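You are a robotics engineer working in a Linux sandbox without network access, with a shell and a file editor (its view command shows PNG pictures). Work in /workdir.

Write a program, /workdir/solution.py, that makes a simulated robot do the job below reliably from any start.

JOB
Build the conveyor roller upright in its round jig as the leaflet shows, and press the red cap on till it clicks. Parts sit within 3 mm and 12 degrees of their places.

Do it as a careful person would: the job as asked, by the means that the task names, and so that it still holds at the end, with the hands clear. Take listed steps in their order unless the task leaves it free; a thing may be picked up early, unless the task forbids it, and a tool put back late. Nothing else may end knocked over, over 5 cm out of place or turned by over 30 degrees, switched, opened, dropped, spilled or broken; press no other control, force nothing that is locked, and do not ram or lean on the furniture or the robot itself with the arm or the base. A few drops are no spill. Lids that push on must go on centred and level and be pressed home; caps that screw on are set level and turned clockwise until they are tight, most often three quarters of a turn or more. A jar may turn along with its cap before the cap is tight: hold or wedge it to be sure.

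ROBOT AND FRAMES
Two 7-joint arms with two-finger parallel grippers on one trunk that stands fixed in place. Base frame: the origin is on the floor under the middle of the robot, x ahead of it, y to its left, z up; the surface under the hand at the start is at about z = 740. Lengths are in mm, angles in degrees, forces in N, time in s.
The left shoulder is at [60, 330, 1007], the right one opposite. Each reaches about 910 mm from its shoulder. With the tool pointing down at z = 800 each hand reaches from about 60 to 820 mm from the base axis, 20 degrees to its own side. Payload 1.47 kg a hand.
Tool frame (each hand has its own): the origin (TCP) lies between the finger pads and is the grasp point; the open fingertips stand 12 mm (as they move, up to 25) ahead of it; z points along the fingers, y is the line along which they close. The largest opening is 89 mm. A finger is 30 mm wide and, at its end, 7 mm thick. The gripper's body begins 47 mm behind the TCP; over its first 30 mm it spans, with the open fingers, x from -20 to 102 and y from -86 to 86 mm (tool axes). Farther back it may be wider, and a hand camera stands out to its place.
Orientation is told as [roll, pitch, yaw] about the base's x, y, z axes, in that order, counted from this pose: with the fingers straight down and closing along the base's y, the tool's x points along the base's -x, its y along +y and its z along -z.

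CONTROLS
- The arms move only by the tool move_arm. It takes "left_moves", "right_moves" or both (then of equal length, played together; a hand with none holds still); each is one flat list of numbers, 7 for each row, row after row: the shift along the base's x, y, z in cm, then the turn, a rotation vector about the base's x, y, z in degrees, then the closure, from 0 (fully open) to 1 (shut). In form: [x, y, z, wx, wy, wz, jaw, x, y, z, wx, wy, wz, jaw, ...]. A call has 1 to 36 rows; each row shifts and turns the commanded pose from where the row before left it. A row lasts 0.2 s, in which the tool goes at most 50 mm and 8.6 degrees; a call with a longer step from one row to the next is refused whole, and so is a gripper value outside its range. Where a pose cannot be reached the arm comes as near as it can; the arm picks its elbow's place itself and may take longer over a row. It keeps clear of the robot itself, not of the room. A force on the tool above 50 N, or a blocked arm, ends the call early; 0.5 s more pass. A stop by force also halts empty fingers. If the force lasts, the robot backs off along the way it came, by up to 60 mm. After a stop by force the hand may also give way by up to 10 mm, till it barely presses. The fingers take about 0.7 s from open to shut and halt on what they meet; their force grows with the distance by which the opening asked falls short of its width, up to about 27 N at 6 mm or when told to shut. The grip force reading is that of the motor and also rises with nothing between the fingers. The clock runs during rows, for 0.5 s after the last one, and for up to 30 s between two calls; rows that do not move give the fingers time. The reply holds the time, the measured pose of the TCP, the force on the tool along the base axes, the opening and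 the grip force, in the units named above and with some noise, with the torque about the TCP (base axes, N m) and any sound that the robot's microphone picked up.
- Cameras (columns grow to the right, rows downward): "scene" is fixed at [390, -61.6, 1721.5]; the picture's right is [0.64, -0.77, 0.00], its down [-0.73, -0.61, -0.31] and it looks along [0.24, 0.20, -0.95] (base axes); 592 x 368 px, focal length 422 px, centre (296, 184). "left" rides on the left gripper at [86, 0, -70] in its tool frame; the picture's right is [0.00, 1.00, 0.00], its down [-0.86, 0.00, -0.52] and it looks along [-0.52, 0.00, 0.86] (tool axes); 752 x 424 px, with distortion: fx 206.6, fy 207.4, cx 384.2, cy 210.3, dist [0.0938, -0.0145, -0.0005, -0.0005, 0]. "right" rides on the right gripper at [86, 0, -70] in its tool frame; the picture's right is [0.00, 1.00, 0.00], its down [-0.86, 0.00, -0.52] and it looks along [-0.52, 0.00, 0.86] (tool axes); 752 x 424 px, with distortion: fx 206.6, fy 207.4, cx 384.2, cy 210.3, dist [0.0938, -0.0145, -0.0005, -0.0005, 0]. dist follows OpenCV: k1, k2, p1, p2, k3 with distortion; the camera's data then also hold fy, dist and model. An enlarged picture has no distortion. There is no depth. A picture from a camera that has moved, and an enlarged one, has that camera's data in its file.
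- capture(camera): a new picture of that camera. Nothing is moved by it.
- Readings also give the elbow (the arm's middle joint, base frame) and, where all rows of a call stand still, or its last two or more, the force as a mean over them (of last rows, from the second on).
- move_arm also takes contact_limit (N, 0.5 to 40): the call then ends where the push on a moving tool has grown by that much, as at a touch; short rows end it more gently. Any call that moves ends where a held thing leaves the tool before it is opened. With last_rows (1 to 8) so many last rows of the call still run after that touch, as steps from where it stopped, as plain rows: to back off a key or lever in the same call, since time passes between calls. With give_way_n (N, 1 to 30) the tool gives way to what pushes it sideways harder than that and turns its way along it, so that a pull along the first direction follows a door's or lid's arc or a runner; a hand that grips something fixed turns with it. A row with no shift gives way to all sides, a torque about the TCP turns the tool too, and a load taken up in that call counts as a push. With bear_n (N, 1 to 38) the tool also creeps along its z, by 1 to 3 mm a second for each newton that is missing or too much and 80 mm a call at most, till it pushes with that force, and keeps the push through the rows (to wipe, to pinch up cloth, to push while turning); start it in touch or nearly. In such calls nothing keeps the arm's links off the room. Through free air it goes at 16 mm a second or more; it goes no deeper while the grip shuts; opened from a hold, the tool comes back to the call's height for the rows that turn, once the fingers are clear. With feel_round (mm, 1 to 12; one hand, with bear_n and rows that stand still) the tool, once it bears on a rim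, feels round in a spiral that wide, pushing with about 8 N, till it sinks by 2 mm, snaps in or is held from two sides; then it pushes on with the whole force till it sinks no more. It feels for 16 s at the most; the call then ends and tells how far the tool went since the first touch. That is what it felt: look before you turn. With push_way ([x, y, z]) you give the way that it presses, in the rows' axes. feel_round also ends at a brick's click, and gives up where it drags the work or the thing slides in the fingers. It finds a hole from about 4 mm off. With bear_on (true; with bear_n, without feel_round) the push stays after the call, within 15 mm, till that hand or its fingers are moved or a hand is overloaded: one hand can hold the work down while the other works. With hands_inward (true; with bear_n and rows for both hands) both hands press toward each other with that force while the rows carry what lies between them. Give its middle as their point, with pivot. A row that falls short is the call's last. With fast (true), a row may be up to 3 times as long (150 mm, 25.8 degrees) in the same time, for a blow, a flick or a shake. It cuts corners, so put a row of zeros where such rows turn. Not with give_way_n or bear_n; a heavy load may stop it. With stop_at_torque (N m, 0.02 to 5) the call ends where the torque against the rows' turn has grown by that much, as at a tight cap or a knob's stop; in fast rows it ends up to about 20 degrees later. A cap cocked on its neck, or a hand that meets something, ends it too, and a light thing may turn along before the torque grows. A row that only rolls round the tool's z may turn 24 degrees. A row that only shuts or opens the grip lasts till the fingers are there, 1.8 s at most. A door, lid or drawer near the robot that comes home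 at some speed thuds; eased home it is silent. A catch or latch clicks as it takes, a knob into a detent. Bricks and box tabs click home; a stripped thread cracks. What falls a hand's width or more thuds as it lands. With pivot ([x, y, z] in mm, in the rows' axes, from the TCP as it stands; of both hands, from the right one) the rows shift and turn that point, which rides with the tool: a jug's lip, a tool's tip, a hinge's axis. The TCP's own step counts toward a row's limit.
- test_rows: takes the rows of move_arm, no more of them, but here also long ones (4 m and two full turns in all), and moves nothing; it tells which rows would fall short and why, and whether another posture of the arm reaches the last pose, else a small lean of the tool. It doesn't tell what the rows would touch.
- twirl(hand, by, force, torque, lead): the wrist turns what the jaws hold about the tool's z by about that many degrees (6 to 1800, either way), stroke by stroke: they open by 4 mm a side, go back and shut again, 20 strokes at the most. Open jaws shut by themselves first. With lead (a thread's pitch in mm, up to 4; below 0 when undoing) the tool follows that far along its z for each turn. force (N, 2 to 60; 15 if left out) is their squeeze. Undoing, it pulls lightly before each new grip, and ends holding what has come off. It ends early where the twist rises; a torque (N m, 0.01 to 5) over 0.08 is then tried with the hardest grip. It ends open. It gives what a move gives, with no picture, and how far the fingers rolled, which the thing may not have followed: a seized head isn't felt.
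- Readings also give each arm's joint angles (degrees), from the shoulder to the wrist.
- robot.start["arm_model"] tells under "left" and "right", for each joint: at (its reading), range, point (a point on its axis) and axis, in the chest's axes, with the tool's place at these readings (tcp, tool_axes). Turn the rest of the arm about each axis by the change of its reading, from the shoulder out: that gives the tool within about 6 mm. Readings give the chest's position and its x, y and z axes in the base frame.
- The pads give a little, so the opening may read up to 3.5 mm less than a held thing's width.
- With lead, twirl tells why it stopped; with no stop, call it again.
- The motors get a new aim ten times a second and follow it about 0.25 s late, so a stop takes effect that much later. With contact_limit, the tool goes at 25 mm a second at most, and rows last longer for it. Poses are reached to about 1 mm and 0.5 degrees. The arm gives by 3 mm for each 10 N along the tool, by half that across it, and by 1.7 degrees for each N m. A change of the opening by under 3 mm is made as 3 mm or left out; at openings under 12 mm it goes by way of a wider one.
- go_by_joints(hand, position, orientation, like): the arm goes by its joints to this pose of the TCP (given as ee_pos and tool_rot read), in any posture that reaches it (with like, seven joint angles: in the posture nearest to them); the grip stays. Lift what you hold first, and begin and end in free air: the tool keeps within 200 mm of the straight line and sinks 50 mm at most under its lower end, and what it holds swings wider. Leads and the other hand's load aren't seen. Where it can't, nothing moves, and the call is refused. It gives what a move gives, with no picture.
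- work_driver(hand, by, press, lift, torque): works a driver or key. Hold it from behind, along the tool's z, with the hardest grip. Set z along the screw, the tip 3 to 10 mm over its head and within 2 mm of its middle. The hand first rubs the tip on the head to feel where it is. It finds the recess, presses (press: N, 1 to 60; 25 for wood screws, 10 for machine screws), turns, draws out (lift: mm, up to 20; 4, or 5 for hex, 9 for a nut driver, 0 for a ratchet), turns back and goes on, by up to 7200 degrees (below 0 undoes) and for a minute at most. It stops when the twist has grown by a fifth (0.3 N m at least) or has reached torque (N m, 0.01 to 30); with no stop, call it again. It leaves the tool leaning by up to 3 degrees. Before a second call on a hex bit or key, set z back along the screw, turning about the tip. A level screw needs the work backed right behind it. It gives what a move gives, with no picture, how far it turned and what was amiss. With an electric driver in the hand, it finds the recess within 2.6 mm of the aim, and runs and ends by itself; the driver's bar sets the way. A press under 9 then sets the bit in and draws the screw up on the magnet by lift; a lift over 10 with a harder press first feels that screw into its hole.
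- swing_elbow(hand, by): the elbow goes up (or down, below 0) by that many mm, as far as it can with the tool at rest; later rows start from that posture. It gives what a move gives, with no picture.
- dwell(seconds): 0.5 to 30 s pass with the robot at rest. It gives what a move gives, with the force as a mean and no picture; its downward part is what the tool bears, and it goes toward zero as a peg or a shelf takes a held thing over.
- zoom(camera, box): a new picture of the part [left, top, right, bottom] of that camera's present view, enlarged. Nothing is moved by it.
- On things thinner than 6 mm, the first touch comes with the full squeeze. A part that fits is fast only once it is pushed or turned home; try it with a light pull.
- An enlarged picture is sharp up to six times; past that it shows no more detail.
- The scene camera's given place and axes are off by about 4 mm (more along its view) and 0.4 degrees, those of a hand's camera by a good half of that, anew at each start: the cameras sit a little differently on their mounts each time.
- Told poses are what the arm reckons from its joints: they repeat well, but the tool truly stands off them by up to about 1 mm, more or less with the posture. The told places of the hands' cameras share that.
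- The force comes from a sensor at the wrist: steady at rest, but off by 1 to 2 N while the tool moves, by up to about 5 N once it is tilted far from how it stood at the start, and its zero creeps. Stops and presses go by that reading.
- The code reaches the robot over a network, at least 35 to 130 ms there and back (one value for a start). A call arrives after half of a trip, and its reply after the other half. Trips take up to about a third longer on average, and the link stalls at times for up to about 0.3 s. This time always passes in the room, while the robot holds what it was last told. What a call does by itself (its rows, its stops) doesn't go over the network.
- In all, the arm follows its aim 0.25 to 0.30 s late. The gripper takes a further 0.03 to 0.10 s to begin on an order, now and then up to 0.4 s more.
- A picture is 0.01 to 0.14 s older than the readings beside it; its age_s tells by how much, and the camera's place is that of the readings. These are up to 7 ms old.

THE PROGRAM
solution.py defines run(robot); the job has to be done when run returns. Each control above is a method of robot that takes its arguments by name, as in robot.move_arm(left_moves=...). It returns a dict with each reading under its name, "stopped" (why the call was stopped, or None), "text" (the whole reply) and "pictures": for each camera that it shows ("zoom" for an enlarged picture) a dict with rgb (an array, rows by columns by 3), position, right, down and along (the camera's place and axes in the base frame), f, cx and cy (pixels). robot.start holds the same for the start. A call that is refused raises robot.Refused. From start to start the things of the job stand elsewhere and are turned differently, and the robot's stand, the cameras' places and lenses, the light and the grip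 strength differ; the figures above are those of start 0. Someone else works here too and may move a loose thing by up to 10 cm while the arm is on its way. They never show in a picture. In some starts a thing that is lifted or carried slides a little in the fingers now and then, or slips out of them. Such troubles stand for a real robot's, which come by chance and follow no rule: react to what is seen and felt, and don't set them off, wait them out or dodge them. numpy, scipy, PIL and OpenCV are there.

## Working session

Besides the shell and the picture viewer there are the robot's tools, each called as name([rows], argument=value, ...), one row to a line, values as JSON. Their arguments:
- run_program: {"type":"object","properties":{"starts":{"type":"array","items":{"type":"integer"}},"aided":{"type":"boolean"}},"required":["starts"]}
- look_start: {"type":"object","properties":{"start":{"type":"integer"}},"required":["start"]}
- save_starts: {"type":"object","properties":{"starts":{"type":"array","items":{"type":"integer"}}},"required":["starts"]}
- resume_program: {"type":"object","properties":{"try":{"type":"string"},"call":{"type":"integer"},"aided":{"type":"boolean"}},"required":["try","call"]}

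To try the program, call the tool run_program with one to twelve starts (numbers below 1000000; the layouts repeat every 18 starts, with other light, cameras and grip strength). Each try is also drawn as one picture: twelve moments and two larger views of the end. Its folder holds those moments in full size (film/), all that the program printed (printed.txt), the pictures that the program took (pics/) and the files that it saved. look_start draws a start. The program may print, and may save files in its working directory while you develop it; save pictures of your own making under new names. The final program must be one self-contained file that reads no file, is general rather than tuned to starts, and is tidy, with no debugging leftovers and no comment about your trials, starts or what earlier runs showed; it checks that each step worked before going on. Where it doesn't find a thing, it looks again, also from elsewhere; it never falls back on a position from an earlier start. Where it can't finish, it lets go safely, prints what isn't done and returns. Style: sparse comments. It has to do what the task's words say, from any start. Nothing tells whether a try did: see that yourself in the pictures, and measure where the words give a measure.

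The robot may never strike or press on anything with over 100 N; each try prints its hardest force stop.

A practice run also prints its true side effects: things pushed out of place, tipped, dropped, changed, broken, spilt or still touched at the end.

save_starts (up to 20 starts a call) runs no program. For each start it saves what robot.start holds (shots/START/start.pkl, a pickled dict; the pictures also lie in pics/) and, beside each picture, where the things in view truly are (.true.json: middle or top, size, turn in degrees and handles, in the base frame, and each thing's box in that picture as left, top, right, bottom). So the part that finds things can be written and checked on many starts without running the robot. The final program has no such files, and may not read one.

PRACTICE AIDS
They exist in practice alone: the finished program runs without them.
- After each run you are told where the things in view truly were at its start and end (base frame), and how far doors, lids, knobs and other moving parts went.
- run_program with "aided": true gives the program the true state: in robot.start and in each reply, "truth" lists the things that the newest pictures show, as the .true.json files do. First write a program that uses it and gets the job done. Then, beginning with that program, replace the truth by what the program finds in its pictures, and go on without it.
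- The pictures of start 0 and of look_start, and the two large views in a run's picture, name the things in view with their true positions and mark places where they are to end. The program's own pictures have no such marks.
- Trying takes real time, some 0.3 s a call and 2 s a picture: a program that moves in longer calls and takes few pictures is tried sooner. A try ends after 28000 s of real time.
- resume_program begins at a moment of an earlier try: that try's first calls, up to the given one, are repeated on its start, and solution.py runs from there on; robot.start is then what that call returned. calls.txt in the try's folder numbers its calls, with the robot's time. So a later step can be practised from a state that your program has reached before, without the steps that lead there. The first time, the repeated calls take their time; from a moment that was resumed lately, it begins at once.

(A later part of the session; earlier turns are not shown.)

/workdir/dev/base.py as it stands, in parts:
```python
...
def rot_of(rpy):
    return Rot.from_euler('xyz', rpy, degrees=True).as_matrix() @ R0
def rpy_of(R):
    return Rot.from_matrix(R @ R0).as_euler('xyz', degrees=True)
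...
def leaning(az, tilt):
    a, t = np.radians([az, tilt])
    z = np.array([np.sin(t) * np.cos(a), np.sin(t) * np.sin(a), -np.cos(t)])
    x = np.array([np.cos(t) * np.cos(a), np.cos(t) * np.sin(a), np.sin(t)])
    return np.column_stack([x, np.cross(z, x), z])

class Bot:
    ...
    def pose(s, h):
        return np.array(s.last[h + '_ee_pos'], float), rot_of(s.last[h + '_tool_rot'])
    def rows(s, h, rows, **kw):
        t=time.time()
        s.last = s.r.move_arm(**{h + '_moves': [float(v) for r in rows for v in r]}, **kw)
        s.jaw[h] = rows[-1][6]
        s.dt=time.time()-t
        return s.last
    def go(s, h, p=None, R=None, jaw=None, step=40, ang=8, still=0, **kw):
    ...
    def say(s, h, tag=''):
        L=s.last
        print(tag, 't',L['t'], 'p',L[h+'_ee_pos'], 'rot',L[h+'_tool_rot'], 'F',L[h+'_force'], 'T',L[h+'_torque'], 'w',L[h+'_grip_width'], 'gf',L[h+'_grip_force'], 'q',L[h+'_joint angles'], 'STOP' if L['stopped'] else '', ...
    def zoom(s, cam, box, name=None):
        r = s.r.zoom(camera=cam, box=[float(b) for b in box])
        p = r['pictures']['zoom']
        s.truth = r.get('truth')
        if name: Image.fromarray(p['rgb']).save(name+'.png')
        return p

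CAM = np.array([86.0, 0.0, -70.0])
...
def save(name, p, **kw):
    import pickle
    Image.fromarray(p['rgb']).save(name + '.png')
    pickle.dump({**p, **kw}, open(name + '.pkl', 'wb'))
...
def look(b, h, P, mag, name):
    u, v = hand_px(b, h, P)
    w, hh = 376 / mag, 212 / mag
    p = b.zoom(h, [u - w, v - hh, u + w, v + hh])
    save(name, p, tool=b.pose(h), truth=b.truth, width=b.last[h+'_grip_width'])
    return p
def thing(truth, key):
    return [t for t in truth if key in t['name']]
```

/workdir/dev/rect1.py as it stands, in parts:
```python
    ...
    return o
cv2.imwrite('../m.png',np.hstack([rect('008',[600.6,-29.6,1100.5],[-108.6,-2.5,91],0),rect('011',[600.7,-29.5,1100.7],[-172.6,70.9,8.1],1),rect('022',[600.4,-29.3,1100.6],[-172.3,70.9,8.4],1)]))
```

View /workdir/m.png

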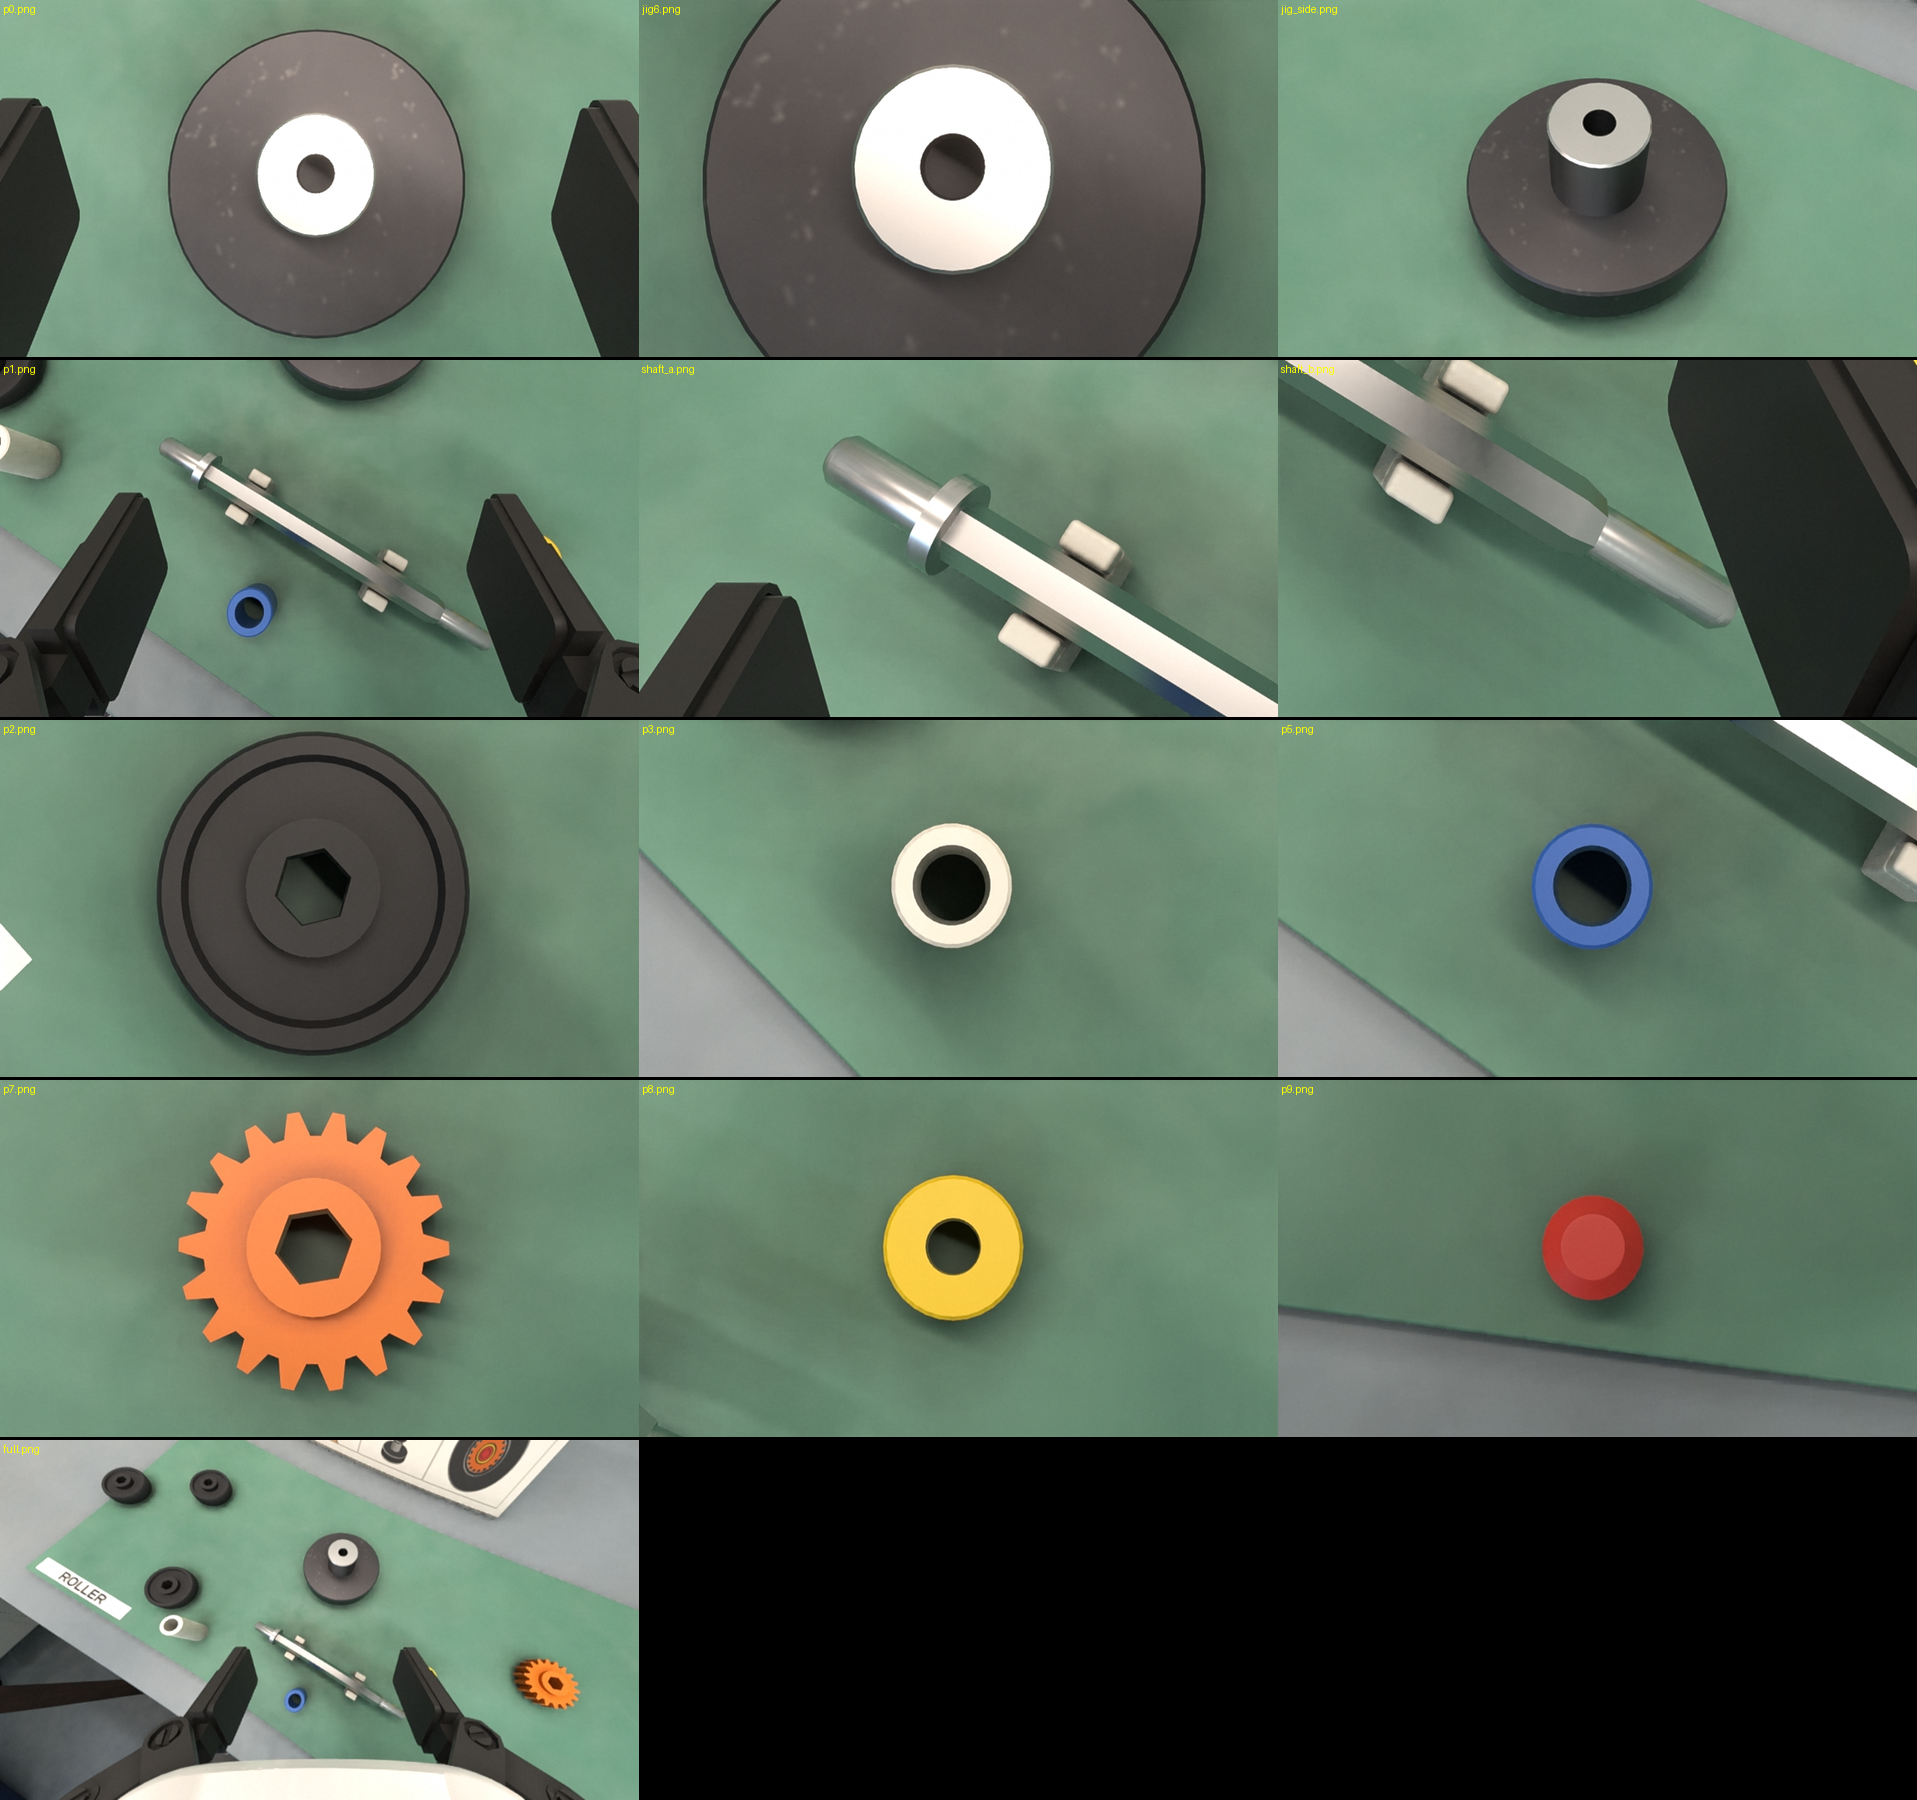

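```bash
cd /workdir/dev && cat > vis0.py <<'EOF'
from base import *
import pickle
def load(f): return pickle.load(open(f,'rb'))
def proj(c,P):
    P=np.asarray(P,float)-c['position']
    d=P@c['along']; x=(P@c['right'])/d; y=(P@c['down'])/d
    if 'dist' in c:
        r2=x*x+y*y;k=1+c['dist'][0]*r2+c['dist'][1]*r2*r2;x=x*k;y=y*k
    return c['cx']+c['f']*x-.5,c['cy']+c.get('fy',c['f'])*y-.5
def ortho(c,o,ex,ey,w,h,s):
    a,b=np.meshgrid(np.arange(-w*s,w*s+1)/s,np.arange(-h*s,h*s+1)/s)
    u,v=proj(c,np.array(o)+a[...,None]*np.array(ex)+b[...,None]*np.array(ey))
    return cv2.remap(c['rgb'],u.astype('f4'),v.astype('f4'),cv2.INTER_CUBIC)
EOF
cat > m1.py <<'EOF'
from vis0 import *
d='../runs/005_start0/'
for n,o in [('jig6',[709,32,787]),('p0',[709,32,761]),('p2',[588,185,760]),('p3',[561,131,782]),('p5',[560,-2,768]),('p7',[698,-197,762]),('p8',[643,-101,760]),('p9',[541,-271,760])]:
    c=load(d+n+'.pkl'); s=10
    im=ortho(c,o,[0,-1,0],[-1,0,0],50,50,s).astype('f4')
    g=np.sqrt(sum(cv2.Sobel(im[...,k],5,1,0)**2+cv2.Sobel(im[...,k],5,0,1)**2 for k in range(3)))
    g=np.sqrt(cv2.GaussianBlur(g,(0,0),1))
    best=None
    for dx in range(-40,41,2):
        for dy in range(-40,41,2):
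            pr=cv2.warpPolar(g,(280,72),(500+dx,500+dy),280,0).mean(0)
            sc=(pr[30:]**3).sum()
            if best is None or sc>best[0]: best=(sc,dx,dy)
    pr=cv2.warpPolar(g,(480,180),(500+best[1],500+best[2]),480,0).mean(0)
    from scipy.signal import find_peaks
    print(n,'off',-best[2]/s,-best[1]/s,[(2*k/s,round(float(pr[k]),1)) for k in find_peaks(pr,prominence=.7)[0]])
ims=[]
for n in ['p1','shaft_a','shaft_b']:
    c=load(d+n+'.pkl'); s=10
    im=ortho(c,[600,-11,767],[0,-1,0],[-1,0,0],92,20,s)
    for k in range(-90,91,10):
        cv2.line(im,((k+92)*s,0),((k+92)*s,30),(255,0,0));cv2.line(im,((k+92)*s,370),((k+92)*s,400),(255,0,0));cv2.putText(im,str(k),((k+92)*s,40),0,.4,(255,255,0))
    ims.append(im)
Image.fromarray(np.vstack(ims)).save('../m.png')
EOF
python3 m1.py
```

```text
jig6 off 1.6 1.2 [(np.float64(2.6), 4.5), (np.float64(10.4), 26.8), (np.float64(31.4), 22.0), (np.float64(54.2), 3.9), (np.float64(79.2), 5.7), (np.float64(80.4), 6.0)]
p0 off 1.6 1.6 [(np.float64(11.8), 23.4), (np.float64(36.0), 19.1), (np.float64(92.2), 11.7)]
p2 off 1.4 1.4 [(np.float64(3.4), 4.9), (np.float64(11.2), 10.6), (np.float64(21.4), 7.9), (np.float64(39.8), 11.7), (np.float64(42.2), 12.2), (np.float64(48.4), 10.7), (np.float64(50.0), 12.1), (np.float64(53.8), 4.5)]
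p3 off 1.4 1.4 [(np.float64(11.0), 9.7), (np.float64(12.4), 24.8), (np.float64(18.2), 11.4), (np.float64(19.4), 21.6), (np.float64(53.6), 4.0)]
p5 off 1.8 1.2 [(np.float64(11.0), 8.2), (np.float64(12.4), 17.6), (np.float64(18.2), 11.5), (np.float64(19.4), 10.9), (np.float64(53.2), 4.2)]
p7 off 2.2 1.0 [(np.float64(5.4), 4.5), (np.float64(11.2), 15.5), (np.float64(21.4), 11.3), (np.float64(35.4), 10.0), (np.float64(38.6), 7.1), (np.float64(43.0), 8.7), (np.float64(54.0), 4.1)]
p8 off 2.0 1.0 [(np.float64(2.6), 4.8), (np.float64(8.8), 22.5), (np.float64(21.2), 12.9), (np.float64(22.4), 18.3), (np.float64(56.2), 4.1)]
p9 off 2.2 0.4 [(np.float64(10.2), 8.9), (np.float64(16.2), 13.1), (np.float64(56.2), 4.2)]
```

View /workdir/m.png

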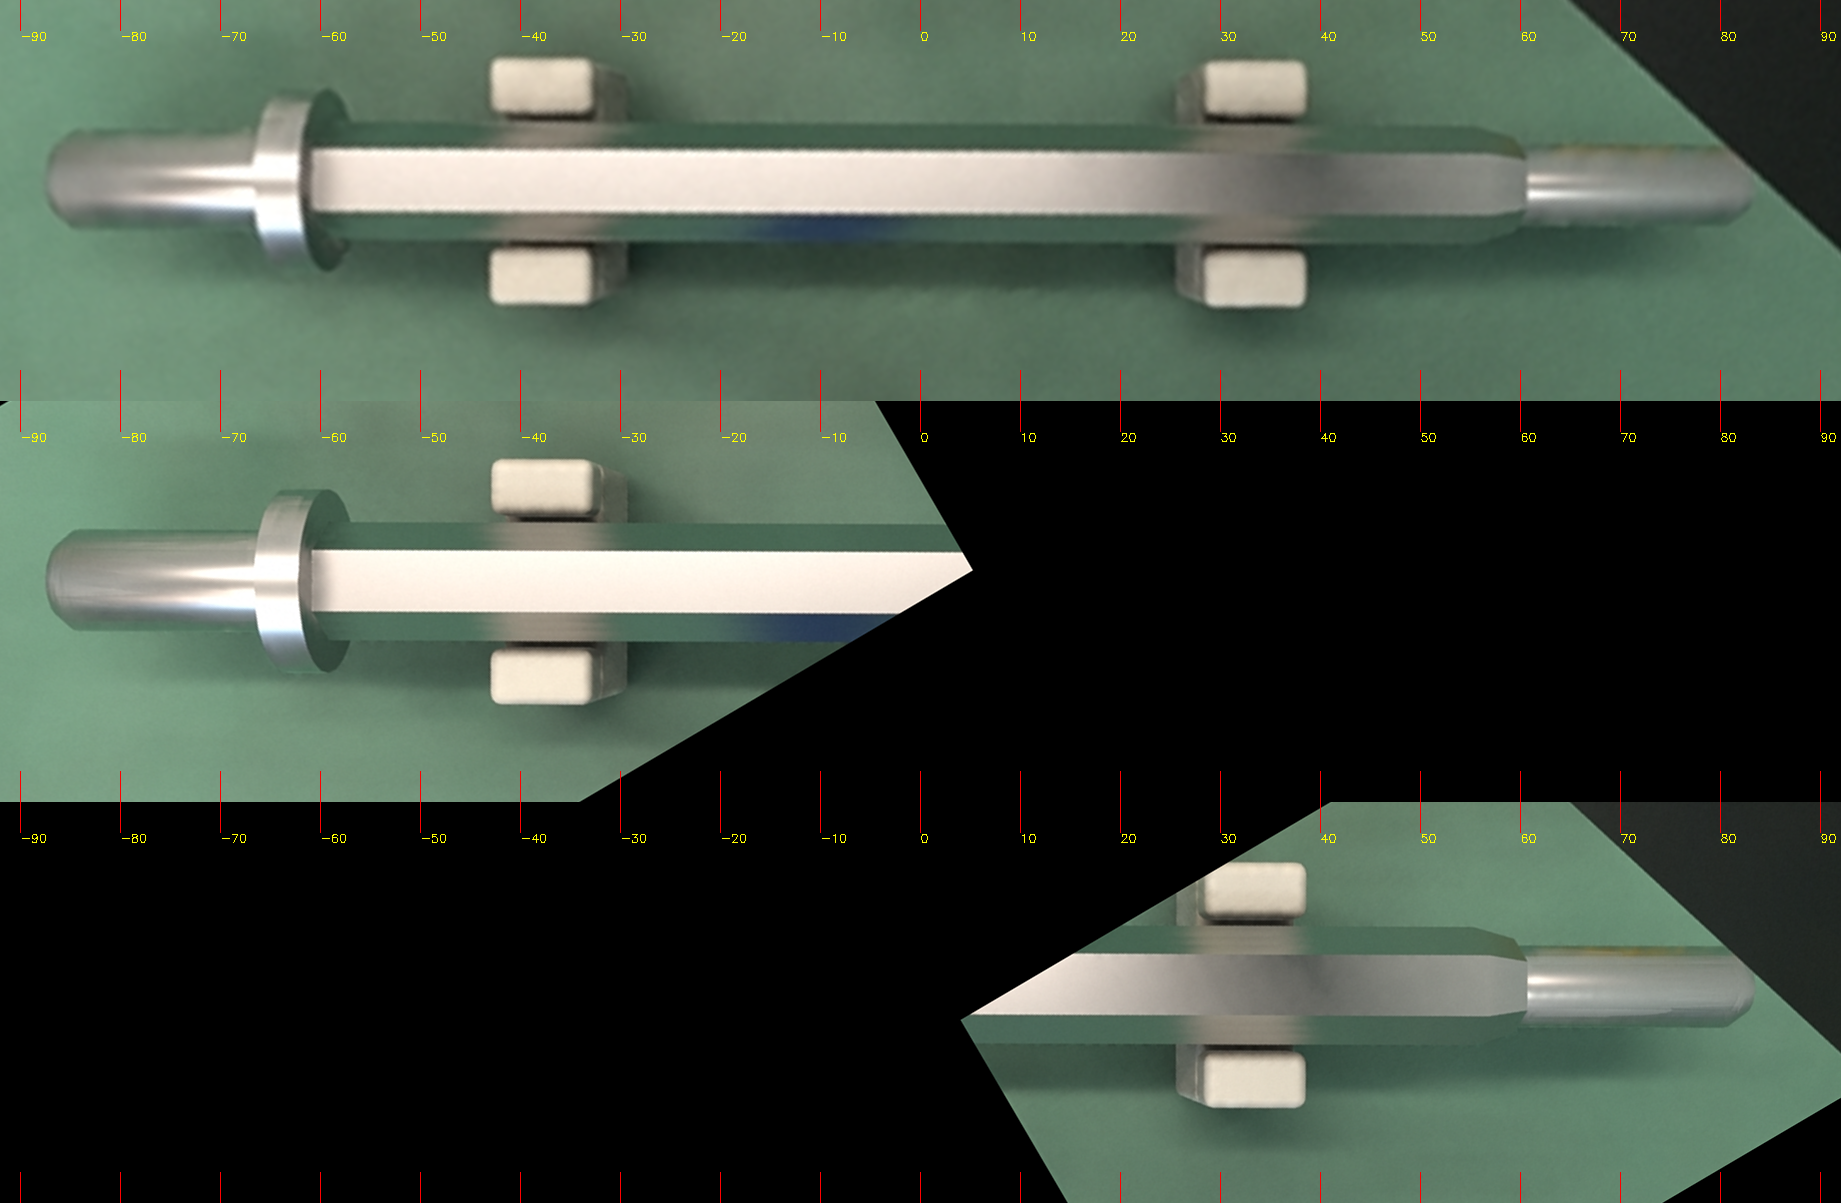

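```bash
cd /workdir/dev && cat > m2.py <<'EOF'
from vis0 import *
np.set_printoptions(precision=3,suppress=True)
ims=[]
for i in range(8):
    s=load(f'../shots/{i}/start.pkl')
    for h in ('left','right'):
        c=s['pictures'][h];R=rot_of(s[h+'_tool_rot']);p=np.array(s[h+'_ee_pos'])
        print(i,h,R.T@(c['position']-p),R.T@c['along'],R.T@c['right'],c['f'],c['fy'],c['cx'],c['cy'],c['dist'],c['rgb'].shape)
        if i<6: ims.append(c['rgb'][200:])
import glob
for f in sorted(glob.glob('../runs/005_start0/p*.pkl')):
    c=load(f);p,R=c['tool'];print(R.T@(c['position']-p),R.T@c['along'])
Image.fromarray(np.vstack([np.hstack(ims[k:k+2]) for k in range(0,12,2)])).save('../m.png')
EOF
python3 m2.py
```

```text
0 left [ 85.8   0.  -70.9] [-0.516 -0.001  0.857] [0.001 1.    0.002] 206.6 207.4 384.2 210.3 [ 0.094 -0.015 -0.001 -0.001  0.   ] (424, 752, 3)
0 right [ 84.9    -0.248 -71.2  ] [-0.517 -0.     0.856] [0.001 1.    0.001] 206.6 207.4 384.2 210.3 [ 0.094 -0.015 -0.001 -0.001  0.   ] (424, 752, 3)
1 left [ 85.524  -0.1   -70.751] [-0.517  0.     0.856] [ 0.  1. -0.] 206.6 207.4 384.2 210.3 [ 0.094 -0.015 -0.001 -0.001  0.   ] (424, 752, 3)
1 right [ 86.376  -0.224 -70.951] [-0.516  0.001  0.856] [ 0.     1.    -0.001] 206.6 207.4 384.2 210.3 [ 0.094 -0.015 -0.001 -0.001  0.   ] (424, 752, 3)
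2 left [ 85.9   0.  -70.6] [-0.516 -0.001  0.856] [-0.001  1.     0.   ] 206.6 207.4 384.2 210.3 [ 0.094 -0.015 -0.001 -0.001  0.   ] (424, 752, 3)
2 right [ 85.901   0.25  -70.8  ] [-0.517  0.     0.856] [-0.  1. -0.] 206.6 207.4 384.2 210.3 [ 0.094 -0.015 -0.001 -0.001  0.   ] (424, 752, 3)
3 left [ 85.6    -0.049 -70.6  ] [-0.517  0.001  0.856] [-0.     1.    -0.002] 206.6 207.4 384.2 210.3 [ 0.094 -0.015 -0.001 -0.001  0.   ] (424, 752, 3)
3 right [ 86.3   0.1 -70.9] [-0.517  0.     0.856] [-0.001  1.    -0.001] 206.6 207.4 384.2 210.3 [ 0.094 -0.015 -0.001 -0.001  0.   ] (424, 752, 3)
4 left [ 85.8   0.  -70.5] [-0.517  0.001  0.856] [ 0.  1. -0.] 206.6 207.4 384.2 210.3 [ 0.094 -0.015 -0.001 -0.001  0.   ] (424, 752, 3)
4 right [ 85.4  -0.3 -71.3] [-0.516  0.     0.856] [-0.  1. -0.] 206.6 207.4 384.2 210.3 [ 0.094 -0.015 -0.001 -0.001  0.   ] (424, 752, 3)
5 left [ 85.777  -0.077 -70.45 ] [-0.515 -0.     0.857] [-0.001  1.     0.   ] 206.6 207.4 384.2 210.3 [ 0.094 -0.015 -0.001 -0.001  0.   ] (424, 752, 3)
5 right [ 85.324   0.076 -70.951] [-0.517  0.     0.856] [-0.001  1.    -0.001] 206.6 207.4 384.2 210.3 [ 0.094 -0.015 -0.001 -0.001  0.   ] (424, 752, 3)
6 left [ 85.577  -0.174 -70.949] [-0.517 -0.001  0.856] [-0.001  1.     0.   ] 206.6 207.4 384.2 210.3 [ 0.094 -0.015 -0.001 -0.001  0.   ] (424, 752, 3)
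6 right [ 86.277   0.749 -71.251] [-0.517 -0.     0.856] [-0.  1.  0.] 206.6 207.4 384.2 210.3 [ 0.094 -0.015 -0.001 -0.001  0.   ] (424, 752, 3)
7 left [ 86.1   0.1 -70.5] [-0.517  0.     0.856] [-0.001  1.    -0.001] 206.6 207.4 384.2 210.3 [ 0.094 -0.015 -0.001 -0.001  0.   ] (424, 752, 3)
7 right [ 84.899  -0.448 -71.1  ] [-0.517  0.001  0.856] [-0.     1.    -0.001] 206.6 207.4 384.2 210.3 [ 0.094 -0.015 -0.001 -0.001  0.   ] (424, 752, 3)
[ 86.653   0.365 -70.569] [-0.518  0.001  0.855]
[ 86.744   0.522 -70.47 ] [-0.518  0.001  0.855]
[ 86.985   0.717 -70.738] [-0.518  0.001  0.855]
[ 86.694   0.914 -71.072] [-0.518  0.001  0.856]
[ 86.604   0.746 -70.82 ] [-0.517 -0.     0.856]
[ 87.059   0.079 -70.624] [-0.517  0.001  0.856]
[ 86.832   0.516 -70.228] [-0.518  0.     0.855]
[ 86.555   0.28  -70.271] [-0.517  0.001  0.856]
```

View /workdir/m.png

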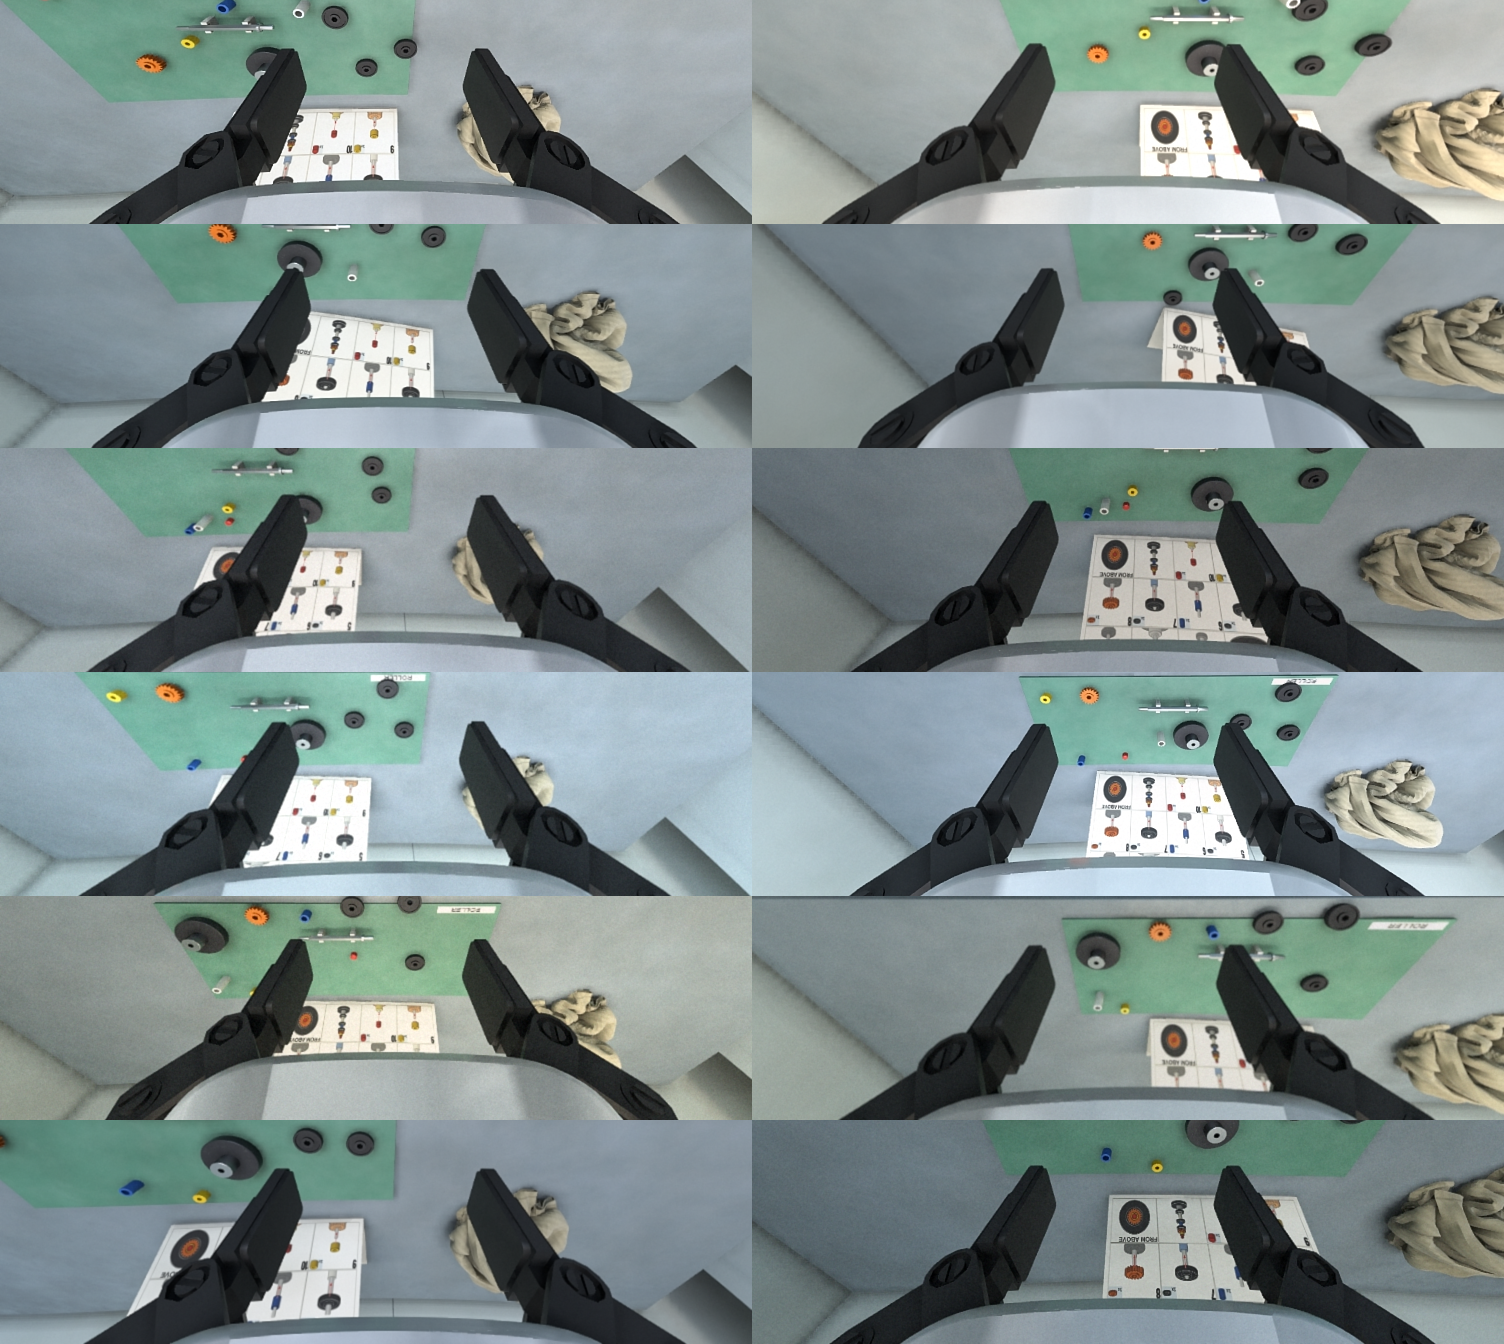

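```bash
cd /workdir/dev && cat > e3.py <<'EOF'
def aim(b,h,eye,az,tilt):
    R=leaning(az,tilt); b.go(h,np.array(eye)-R@CAM,R,still=1)
def run(robot):
    b=Bot(robot)
    T=robot.start['truth']
    S=np.array(thing(T,'shaft')[0]['centre']); J=np.array(thing(T,'jig')[0]['centre']); J[2]=787
    b.last=robot.go_by_joints(hand='right',position=[500,-300,1000],orientation=list(rpy_of(leaning(20,47))),like=[20,0,0,100,0,50,0])
    b.last=robot.go_by_joints(hand='left',position=[560,50,950],orientation=list(rpy_of(leaning(-90,0))),like=[30,0,0,100,0,50,-60])
    b.say('left','joints')
    R=leaning(-90,-22)
    G=S+[0,3,0]   # grasp point
    p=G-R@[0,0,14]
    b.go('left',p+[0,0,60],R,jaw=1-32/89); b.say('left','above')
    for d in ([0,0,0],[.2,0,0],[.2,0,0],[.5,0,0],[-.3,0,0],[0,.3,0],[0,-.5,0],[0,0,.3],[0,0,0]):
        b.rows('left',[[*(np.array(d)/10),0,0,0,b.jaw['left']]]); b.say('left',str(d))
    b.go('left',p,R,contact_limit=5); b.say('left','down')
    b.go('left',p,R); b.say('left','down')
    look(b,'left',G,2,'pre')
    b.go('left',jaw=1,still=2); b.say('left','shut')
    b.go('left',p+[0,0,130],R,step=20); b.say('left','up')
    look(b,'left',G+[0,0,130],1.01,'held')
    az=np.degrees(np.arctan2(J[1]-330,J[0]-60))
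    R2=leaning(az,68)
    G2=J+[0,0,79.5+25]
    b.go('left',G2-R2@[0,0,14]+[0,0,20],R2); b.say('left','turned')
    b.go('left',G2-R2@[0,0,14]-[0,0,19],R2); b.say('left','low')
    b.go('left',G2-R2@[0,0,14]-[0,0,19],R2); b.say('left','low')
    look(b,'left',J,1.01,'own1');look(b,'left',J,6,'own6')
    aim(b,'right',J+[-100*.5,-100*.866,110],60,68); b.say('right','observer')
    look(b,'right',J,1.01,'obs1');look(b,'right',J,4,'obs4')
    p,R=b.pose('left')
    b.go('left',p-[0,0,28],R2,contact_limit=4,step=2); b.say('left','insert');print(b.last['text'])
    look(b,'right',J,4,'obs4b')
    print(thing(b.truth,'shaft'),thing(b.truth,'jig'))
EOF
cat base.py e3.py > ../solution.py
```

```text
(no output)
```

run_program(starts=[0], aided=true)

```text
start 0: the program crashed; ended at 23 s after 18 calls; force stops 0; side effects: roller shaft is still touched; picture: runs/006_start0/film.png
truly, at the start (base frame, mm): round roller jig middle [709.0, 32.0, 766.0], turned -38.0 degrees; six-sided roller shaft middle [600.0, -11.0, 767.0], turned -100.0 degrees; black conveyor wheel middle [588.0, 185.0, 753.0], turned 178.0 degrees; long white spacer middle [561.0, 131.0, 764.0], turned -30.0 degrees; black conveyor wheel middle [668.0, 326.0, 753.0], turned -9.0 degrees; short blue spacer middle [560.0, -2.0, 757.0], turned -66.0 degrees; black conveyor wheel middle [724.0, 240.0, 753.0], turned -76.0 degrees; orange drive gear middle [698.0, -197.0, 754.0], turned -39.0 degrees; yellow bearing bush middle [643.0, -101.0, 753.0], turned 134.0 degrees; red retaining cap middle [541.0, -271.0, 753.0], turned -119.0 degrees; roller kit board middle [675.0, -10.0, 754.0], turned -90.0 degrees; blue resist-coated plate middle [222.0, 610.0, 1052.0], turned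 -90.0 degrees
truly, at the end (base frame, mm): round roller jig middle [709.0, 32.0, 766.0], turned -38.0 degrees; six-sided roller shaft middle [599.0, -9.0, 898.0], turned 10.0 degrees; black conveyor wheel middle [588.0, 185.0, 753.0], turned 178.0 degrees; long white spacer middle [561.0, 131.0, 764.0], turned -30.0 degrees; black conveyor wheel middle [668.0, 326.0, 753.0], turned -9.0 degrees; short blue spacer middle [560.0, -2.0, 757.0], turned -66.0 degrees; black conveyor wheel middle [724.0, 240.0, 753.0], turned -76.0 degrees; orange drive gear middle [698.0, -197.0, 754.0], turned -39.0 degrees; yellow bearing bush middle [643.0, -101.0, 753.0], turned 134.0 degrees; red retaining cap middle [541.0, -271.0, 753.0], turned -119.0 degrees; roller kit board middle [675.0, -10.0, 754.0], turned -90.0 degrees; conveyor roller leaflet middle [977.0, 103.0, 873.0], turned -90.0 degrees
  
[0.5, 0, 0] t 11.6 p [600.3, -12.2, 839.6] rot [0.0, -22.1, 90.0] F [0.0, 0.2, -0.1] T [-0.01, 0.0, 0.0] w 32.0 gf 0.1 q [40.4, 55.7, -3.5, 54.0, -14.4, 84.5, -48.7]   
[-0.3, 0, 0] t 12.4 p [600.3, -12.3, 839.6] rot [0.0, -22.1, 90.0] F [-0.1, -0.1, 0.1] T [0.01, -0.01, -0.01] w 32.0 gf 0.1 q [40.4, 55.7, -3.5, 54.0, -14.4, 84.5, -48.7]   
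[0, 0.3, 0] t 13.2 p [600.3, -12.3, 839.7] rot [0.0, -22.1, 90.0] F [-0.1, -0.1, 0.1] T [0.01, -0.01, 0.0] w 32.0 gf 0.0 q [40.4, 55.7, -3.5, 54.0, -14.4, 84.5, -48.7]   
[0, -0.5, 0] t 14.0 p [600.3, -12.3, 839.6] rot [0.0, -22.1, 90.0] F [-0.2, 0.1, 0.1] T [0.0, -0.02, -0.01] w 32.0 gf 0.1 q [40.4, 55.7, -3.5, 54.0, -14.4, 84.5, -48.7]   
[0, 0, 0.3] t 14.8 p [600.3, -12.3, 839.7] rot [0.0, -22.1, 90.0] F [-0.2, -0.2, -0.1] T [0.04, -0.02, -0.01] w 32.0 gf 0.0 q [40.4, 55.7, -3.5, 54.0, -14.4, 84.5, -48.7]   
[0, 0, 0] t 15.5 p [600.3, -12.3, 839.6] rot [0.0, -22.1, 90.0] F [-0.2, 0.0, 0.1] T [0.01, -0.02, -0.01] w 32.0 gf 0.1 q [40.4, 55.7, -3.5, 54.0, -14.4, 84.5, -48.7]   
down t 18.5 p [599.9, -13.6, 780.5] rot [0.0, -22.2, 90.0] F [0.1, -0.1, -0.2] T [0.04, 0.03, 0.01] w 32.0 gf 0.1 q [40.3, 59.7, -3.2, 56.4, -14.8, 78.4, -46.9]   
down t 19.3 p [600.4, -13.7, 779.9] rot [0.4, -21.8, 89.8] F [0.0, -0.3, -0.1] T [0.04, 0.0, 0.0] w 32.0 gf 0.1 q [40.0, 59.8, -3.0, 56.2, -14.5, 78.4, -47.2]   
shut t 21.2 p [600.3, -13.8, 779.9] rot [0.4, -21.8, 89.8] F [0.3, -0.3, -0.1] T [0.04, 0.01, 0.0] w 11.5 gf 26.7 q [40.0, 59.8, -3.0, 56.2, -14.5, 78.4, -47.2]   
up t 23.2 p [599.8, -12.7, 910.9] rot [-0.2, -21.9, 90.0] F [0.2, -0.2, -1.4] T [0.04, 0.03, 0.02] w 11.5 gf 26.7 q [40.3, 53.9, -3.0, 45.6, -14.8, 94.1, -51.1]   
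Traceback (most recent call last):
  File "solution.py", line 103, in run
    look(b,'left',G+[0,0,130],1.01,'held')
    ~~~~^^^^^^^^^^^^^^^^^^^^^^^^^^^^^^^^^^
  File "solution.py", line 78, in look
    p = b.zoom(h, [u - w, v - hh, u + w, v + hh])
  File "solution.py", line 56, in zoom
    r = s.r.zoom(camera=cam, box=[float(b) for b in box])
Refused: 756.2116974955698 is not a number from 0 to 752
```

```bash
cd /workdir; head -8 runs/006_start0/printed.txt | cut -c1-200; cd dev; python3 - <<'EOF'
s=open('base.py').read()
s=s.replace("    p = b.zoom(h, [u - w,","    u = min(max(u, w), 752 - w); v = min(max(v, hh), 424 - hh)\n    p = b.zoom(h, [u - w,")
open('base.py','w').write(s)
s=open('e3.py').read()
s=s.replace("for d in ([0,0,0],[.2,0,0],[.2,0,0],[.5,0,0],[-.3,0,0],[0,.3,0],[0,-.5,0],[0,0,.3],[0,0,0]):","for d in [[0,0,0]]+[[.3,0,0]]*8+[[-.3,0,0]]*8+[[0,.3,0]]*6+[[0,-.3,0]]*6+[[0,0,.3]]*5+[[0,0,-.3]]*5:")
open('e3.py','w').write(s)
EOF
cat base.py e3.py > ../solution.py
```

```text
joints t 5.4 p [560.2, 49.4, 949.8] rot [-0.1, 0.0, 90.1] F [0.4, -0.1, 0.3] T [0.03, 0.07, 0.0] w 88.8 gf 0.1 q [29.1, 20.6, 0.2, 93.0, -0.1, 66.4, -60.5]   
above t 7.6 p [600.3, -12.3, 840.6] rot [0.0, -22.1, 90.0] F [0.1, 0.0, 0.3] T [0.0, 0.01, 0.0] w 32.0 gf 0.1 q [40.5, 55.6, -3.5, 53.9, -14.4, 84.7, -48.8]   
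[0, 0, 0] t 9.2 p [599.6, -13.2, 839.7] rot [0.0, -22.1, 90.0] F [0.1, 0.0, 0.2] T [0.0, 0.02, 0.0] w 32.0 gf 0.2 q [40.5, 55.6, -3.5, 54.1, -14.4, 84.5, -48.6]   
[0.2, 0, 0] t 10.0 p [599.6, -13.1, 839.8] rot [0.0, -22.1, 90.0] F [0.3, -0.1, 0.0] T [0.01, 0.04, 0.01] w 32.0 gf 0.2 q [40.5, 55.6, -3.5, 54.1, -14.4, 84.5, -48.6]   
[0.2, 0, 0] t 10.8 p [599.6, -13.1, 839.8] rot [0.0, -22.1, 90.0] F [0.3, 0.1, 0.2] T [-0.02, 0.04, 0.01] w 32.0 gf 0.1 q [40.5, 55.6, -3.5, 54.1, -14.4, 84.5, -48.6]   
[0.5, 0, 0] t 11.6 p [600.3, -12.2, 839.6] rot [0.0, -22.1, 90.0] F [0.0, 0.2, -0.1] T [-0.01, 0.0, 0.0] w 32.0 gf 0.1 q [40.4, 55.7, -3.5, 54.0, -14.4, 84.5, -48.7]   
[-0.3, 0, 0] t 12.4 p [600.3, -12.3, 839.6] rot [0.0, -22.1, 90.0] F [-0.1, -0.1, 0.1] T [0.01, -0.01, -0.01] w 32.0 gf 0.1 q [40.4, 55.7, -3.5, 54.0, -14.4, 84.5, -48.7]   
[0, 0.3, 0] t 13.2 p [600.3, -12.3, 839.7] rot [0.0, -22.1, 90.0] F [-0.1, -0.1, 0.1] T [0.01, -0.01, 0.0] w 32.0 gf 0.0 q [40.4, 55.7, -3.5, 54.0, -14.4, 84.5, -48.7]   
```

run_program(starts=[0], aided=true)

```text
start 0: the program ran to its end; ended at 60 s after 58 calls; force stops 0; side effects: roller shaft is still touched; picture: runs/007_start0/film.png
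truly, at the start (base frame, mm): round roller jig middle [709.0, 32.0, 766.0], turned -38.0 degrees; six-sided roller shaft middle [600.0, -11.0, 767.0], turned -100.0 degrees; black conveyor wheel middle [588.0, 185.0, 753.0], turned 178.0 degrees; long white spacer middle [561.0, 131.0, 764.0], turned -30.0 degrees; black conveyor wheel middle [668.0, 326.0, 753.0], turned -9.0 degrees; short blue spacer middle [560.0, -2.0, 757.0], turned -66.0 degrees; black conveyor wheel middle [724.0, 240.0, 753.0], turned -76.0 degrees; orange drive gear middle [698.0, -197.0, 754.0], turned -39.0 degrees; yellow bearing bush middle [643.0, -101.0, 753.0], turned 134.0 degrees; red retaining cap middle [541.0, -271.0, 753.0], turned -119.0 degrees; roller kit board middle [675.0, -10.0, 754.0], turned -90.0 degrees; blue resist-coated plate middle [222.0, 610.0, 1052.0], turned -90.0 degrees
truly, at the end (base frame, mm): round roller jig middle [709.0, 32.0, 766.0], turned -38.0 degrees; six-sided roller shaft middle [709.0, 32.0, 848.0], turned -24.0 degrees; black conveyor wheel middle [588.0, 185.0, 753.0], turned 178.0 degrees; long white spacer middle [561.0, 131.0, 764.0], turned -30.0 degrees; black conveyor wheel middle [668.0, 326.0, 753.0], turned -9.0 degrees; short blue spacer middle [560.0, -2.0, 757.0], turned -67.0 degrees; black conveyor wheel middle [724.0, 240.0, 753.0], turned -76.0 degrees; orange drive gear middle [698.0, -197.0, 754.0], turned -39.0 degrees; yellow bearing bush middle [643.0, -101.0, 753.0], turned 134.0 degrees; red retaining cap middle [541.0, -271.0, 753.0], turned -119.0 degrees; roller kit board middle [675.0, -10.0, 754.0], turned -90.0 degrees; conveyor roller leaflet middle [977.0, 103.0, 873.0], turned -90.0 degrees
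 t 45.0 p [600.8, -12.7, 780.2] rot [0.4, -21.8, 89.8] F [-0.3, 0.6, 0.8] T [0.0, 0.02, 0.02] w 11.5 gf 27.0 q [39.9, 59.9, -3.0, 56.1, -14.5, 78.4, -47.3]   
up t 47.0 p [600.0, -13.2, 909.4] rot [0.0, -22.0, 90.0] F [0.0, -0.3, -1.1] T [0.05, 0.01, -0.01] w 11.5 gf 27.1 q [40.3, 54.8, -3.0, 44.3, -14.7, 94.8, -51.2]   
turned t 50.6 p [696.5, 36.9, 917.4] rot [1.0, 68.2, 156.5] F [0.3, 0.0, -0.5] T [0.05, 0.1, -0.01] w 11.5 gf 27.2 q [6.7, 39.8, 24.7, 115.3, 10.6, -42.2, -21.4]   
low t 51.5 p [697.2, 37.0, 876.8] rot [-1.0, 67.9, 154.6] F [0.5, 0.0, -0.3] T [0.05, 0.13, -0.03] w 11.5 gf 26.2 q [7.9, 45.9, 23.3, 113.3, 8.9, -45.9, -21.9]   
low t 52.3 p [697.0, 37.3, 877.7] rot [0.3, 67.7, 155.4] F [0.5, 0.2, -0.3] T [0.05, 0.14, -0.05] w 11.5 gf 26.3 q [7.0, 45.6, 23.8, 113.5, 7.8, -45.2, -21.2]   
observer t 55.6 p [675.8, -26.1, 790.5] rot [0.5, 68.1, -119.4] F [0.0, -0.3, 0.0] T [0.02, 0.01, 0.01] w 88.8 gf 0.0 q [45.3, 50.2, -34.1, 103.8, 130.3, 62.8, -136.8]   
insert t 59.8 p [697.5, 37.6, 850.0] rot [0.5, 68.2, 156.1] F [0.4, 0.4, 0.4] T [0.05, 0.12, -0.07] w 11.5 gf 26.3 q [7.8, 50.4, 23.0, 111.6, 6.7, -48.6, -21.1] STOP stopped in row 14 (left hand): the force on the tool changed by as much as was asked; the commanded pose now lies on the row's line, as far along as the tool got 
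t: 59.8
left_ee_pos: [697.5, 37.6, 850.0]
left_tool_rot: [0.5, 68.2, 156.1]
left_force: [0.4, 0.4, 0.4]
left_torque: [0.05, 0.12, -0.07]
left_grip_width: 11.5
left_grip_force: 26.3
left_joint angles: [7.8, 50.4, 23.0, 111.6, 6.7, -48.6, -21.1]
left_elbow: [311.0, 274.9, 1156.1]
right_ee_pos: [676.0, -25.7, 790.9]
right_tool_rot: [0.2, 68.1, -119.7]
right_force: [0.1, -0.3, 0.2]
right_torque: [0.0, 0.02, 0.01]
right_grip_width: 88.8
right_grip_force: 0.1
right_joint angles: [45.2, 50.1, -34.0, 103.7, 130.2, 62.7, -136.7]
right_elbow: [259.0, -171.1, 1161.9]
left joints allow a turn about the tool's z of: [300.0, -300.0]
chest position: [0.1, 0.1, 1006.8]
chest axes: [[1.0, 0.0, 0.0], [0.0, 1.0, 0.0], [0.0, 0.0, 1.0]]
stopped in row 14 (left hand): the force on the tool changed by as much as was asked; the commanded pose now lies on the row's line, as far along as the tool got
[{'name': 'six-sided roller shaft', 'centre': [709.0, 32.0, 848.0], 'size': [18.0, 18.0, 165.0], 'yaw': -24.0, 'tilt': 0, 'foot_top_z': [765.0, 930.0]}] [{'name': 'round roller jig', 'centre': [709.0, 32.0, 766.0], 'size': [90.0, 90.0, 41.0], 'yaw': -38.0, 'tilt': 0, 'foot_top_z': [746.0, 787.0]}]
```

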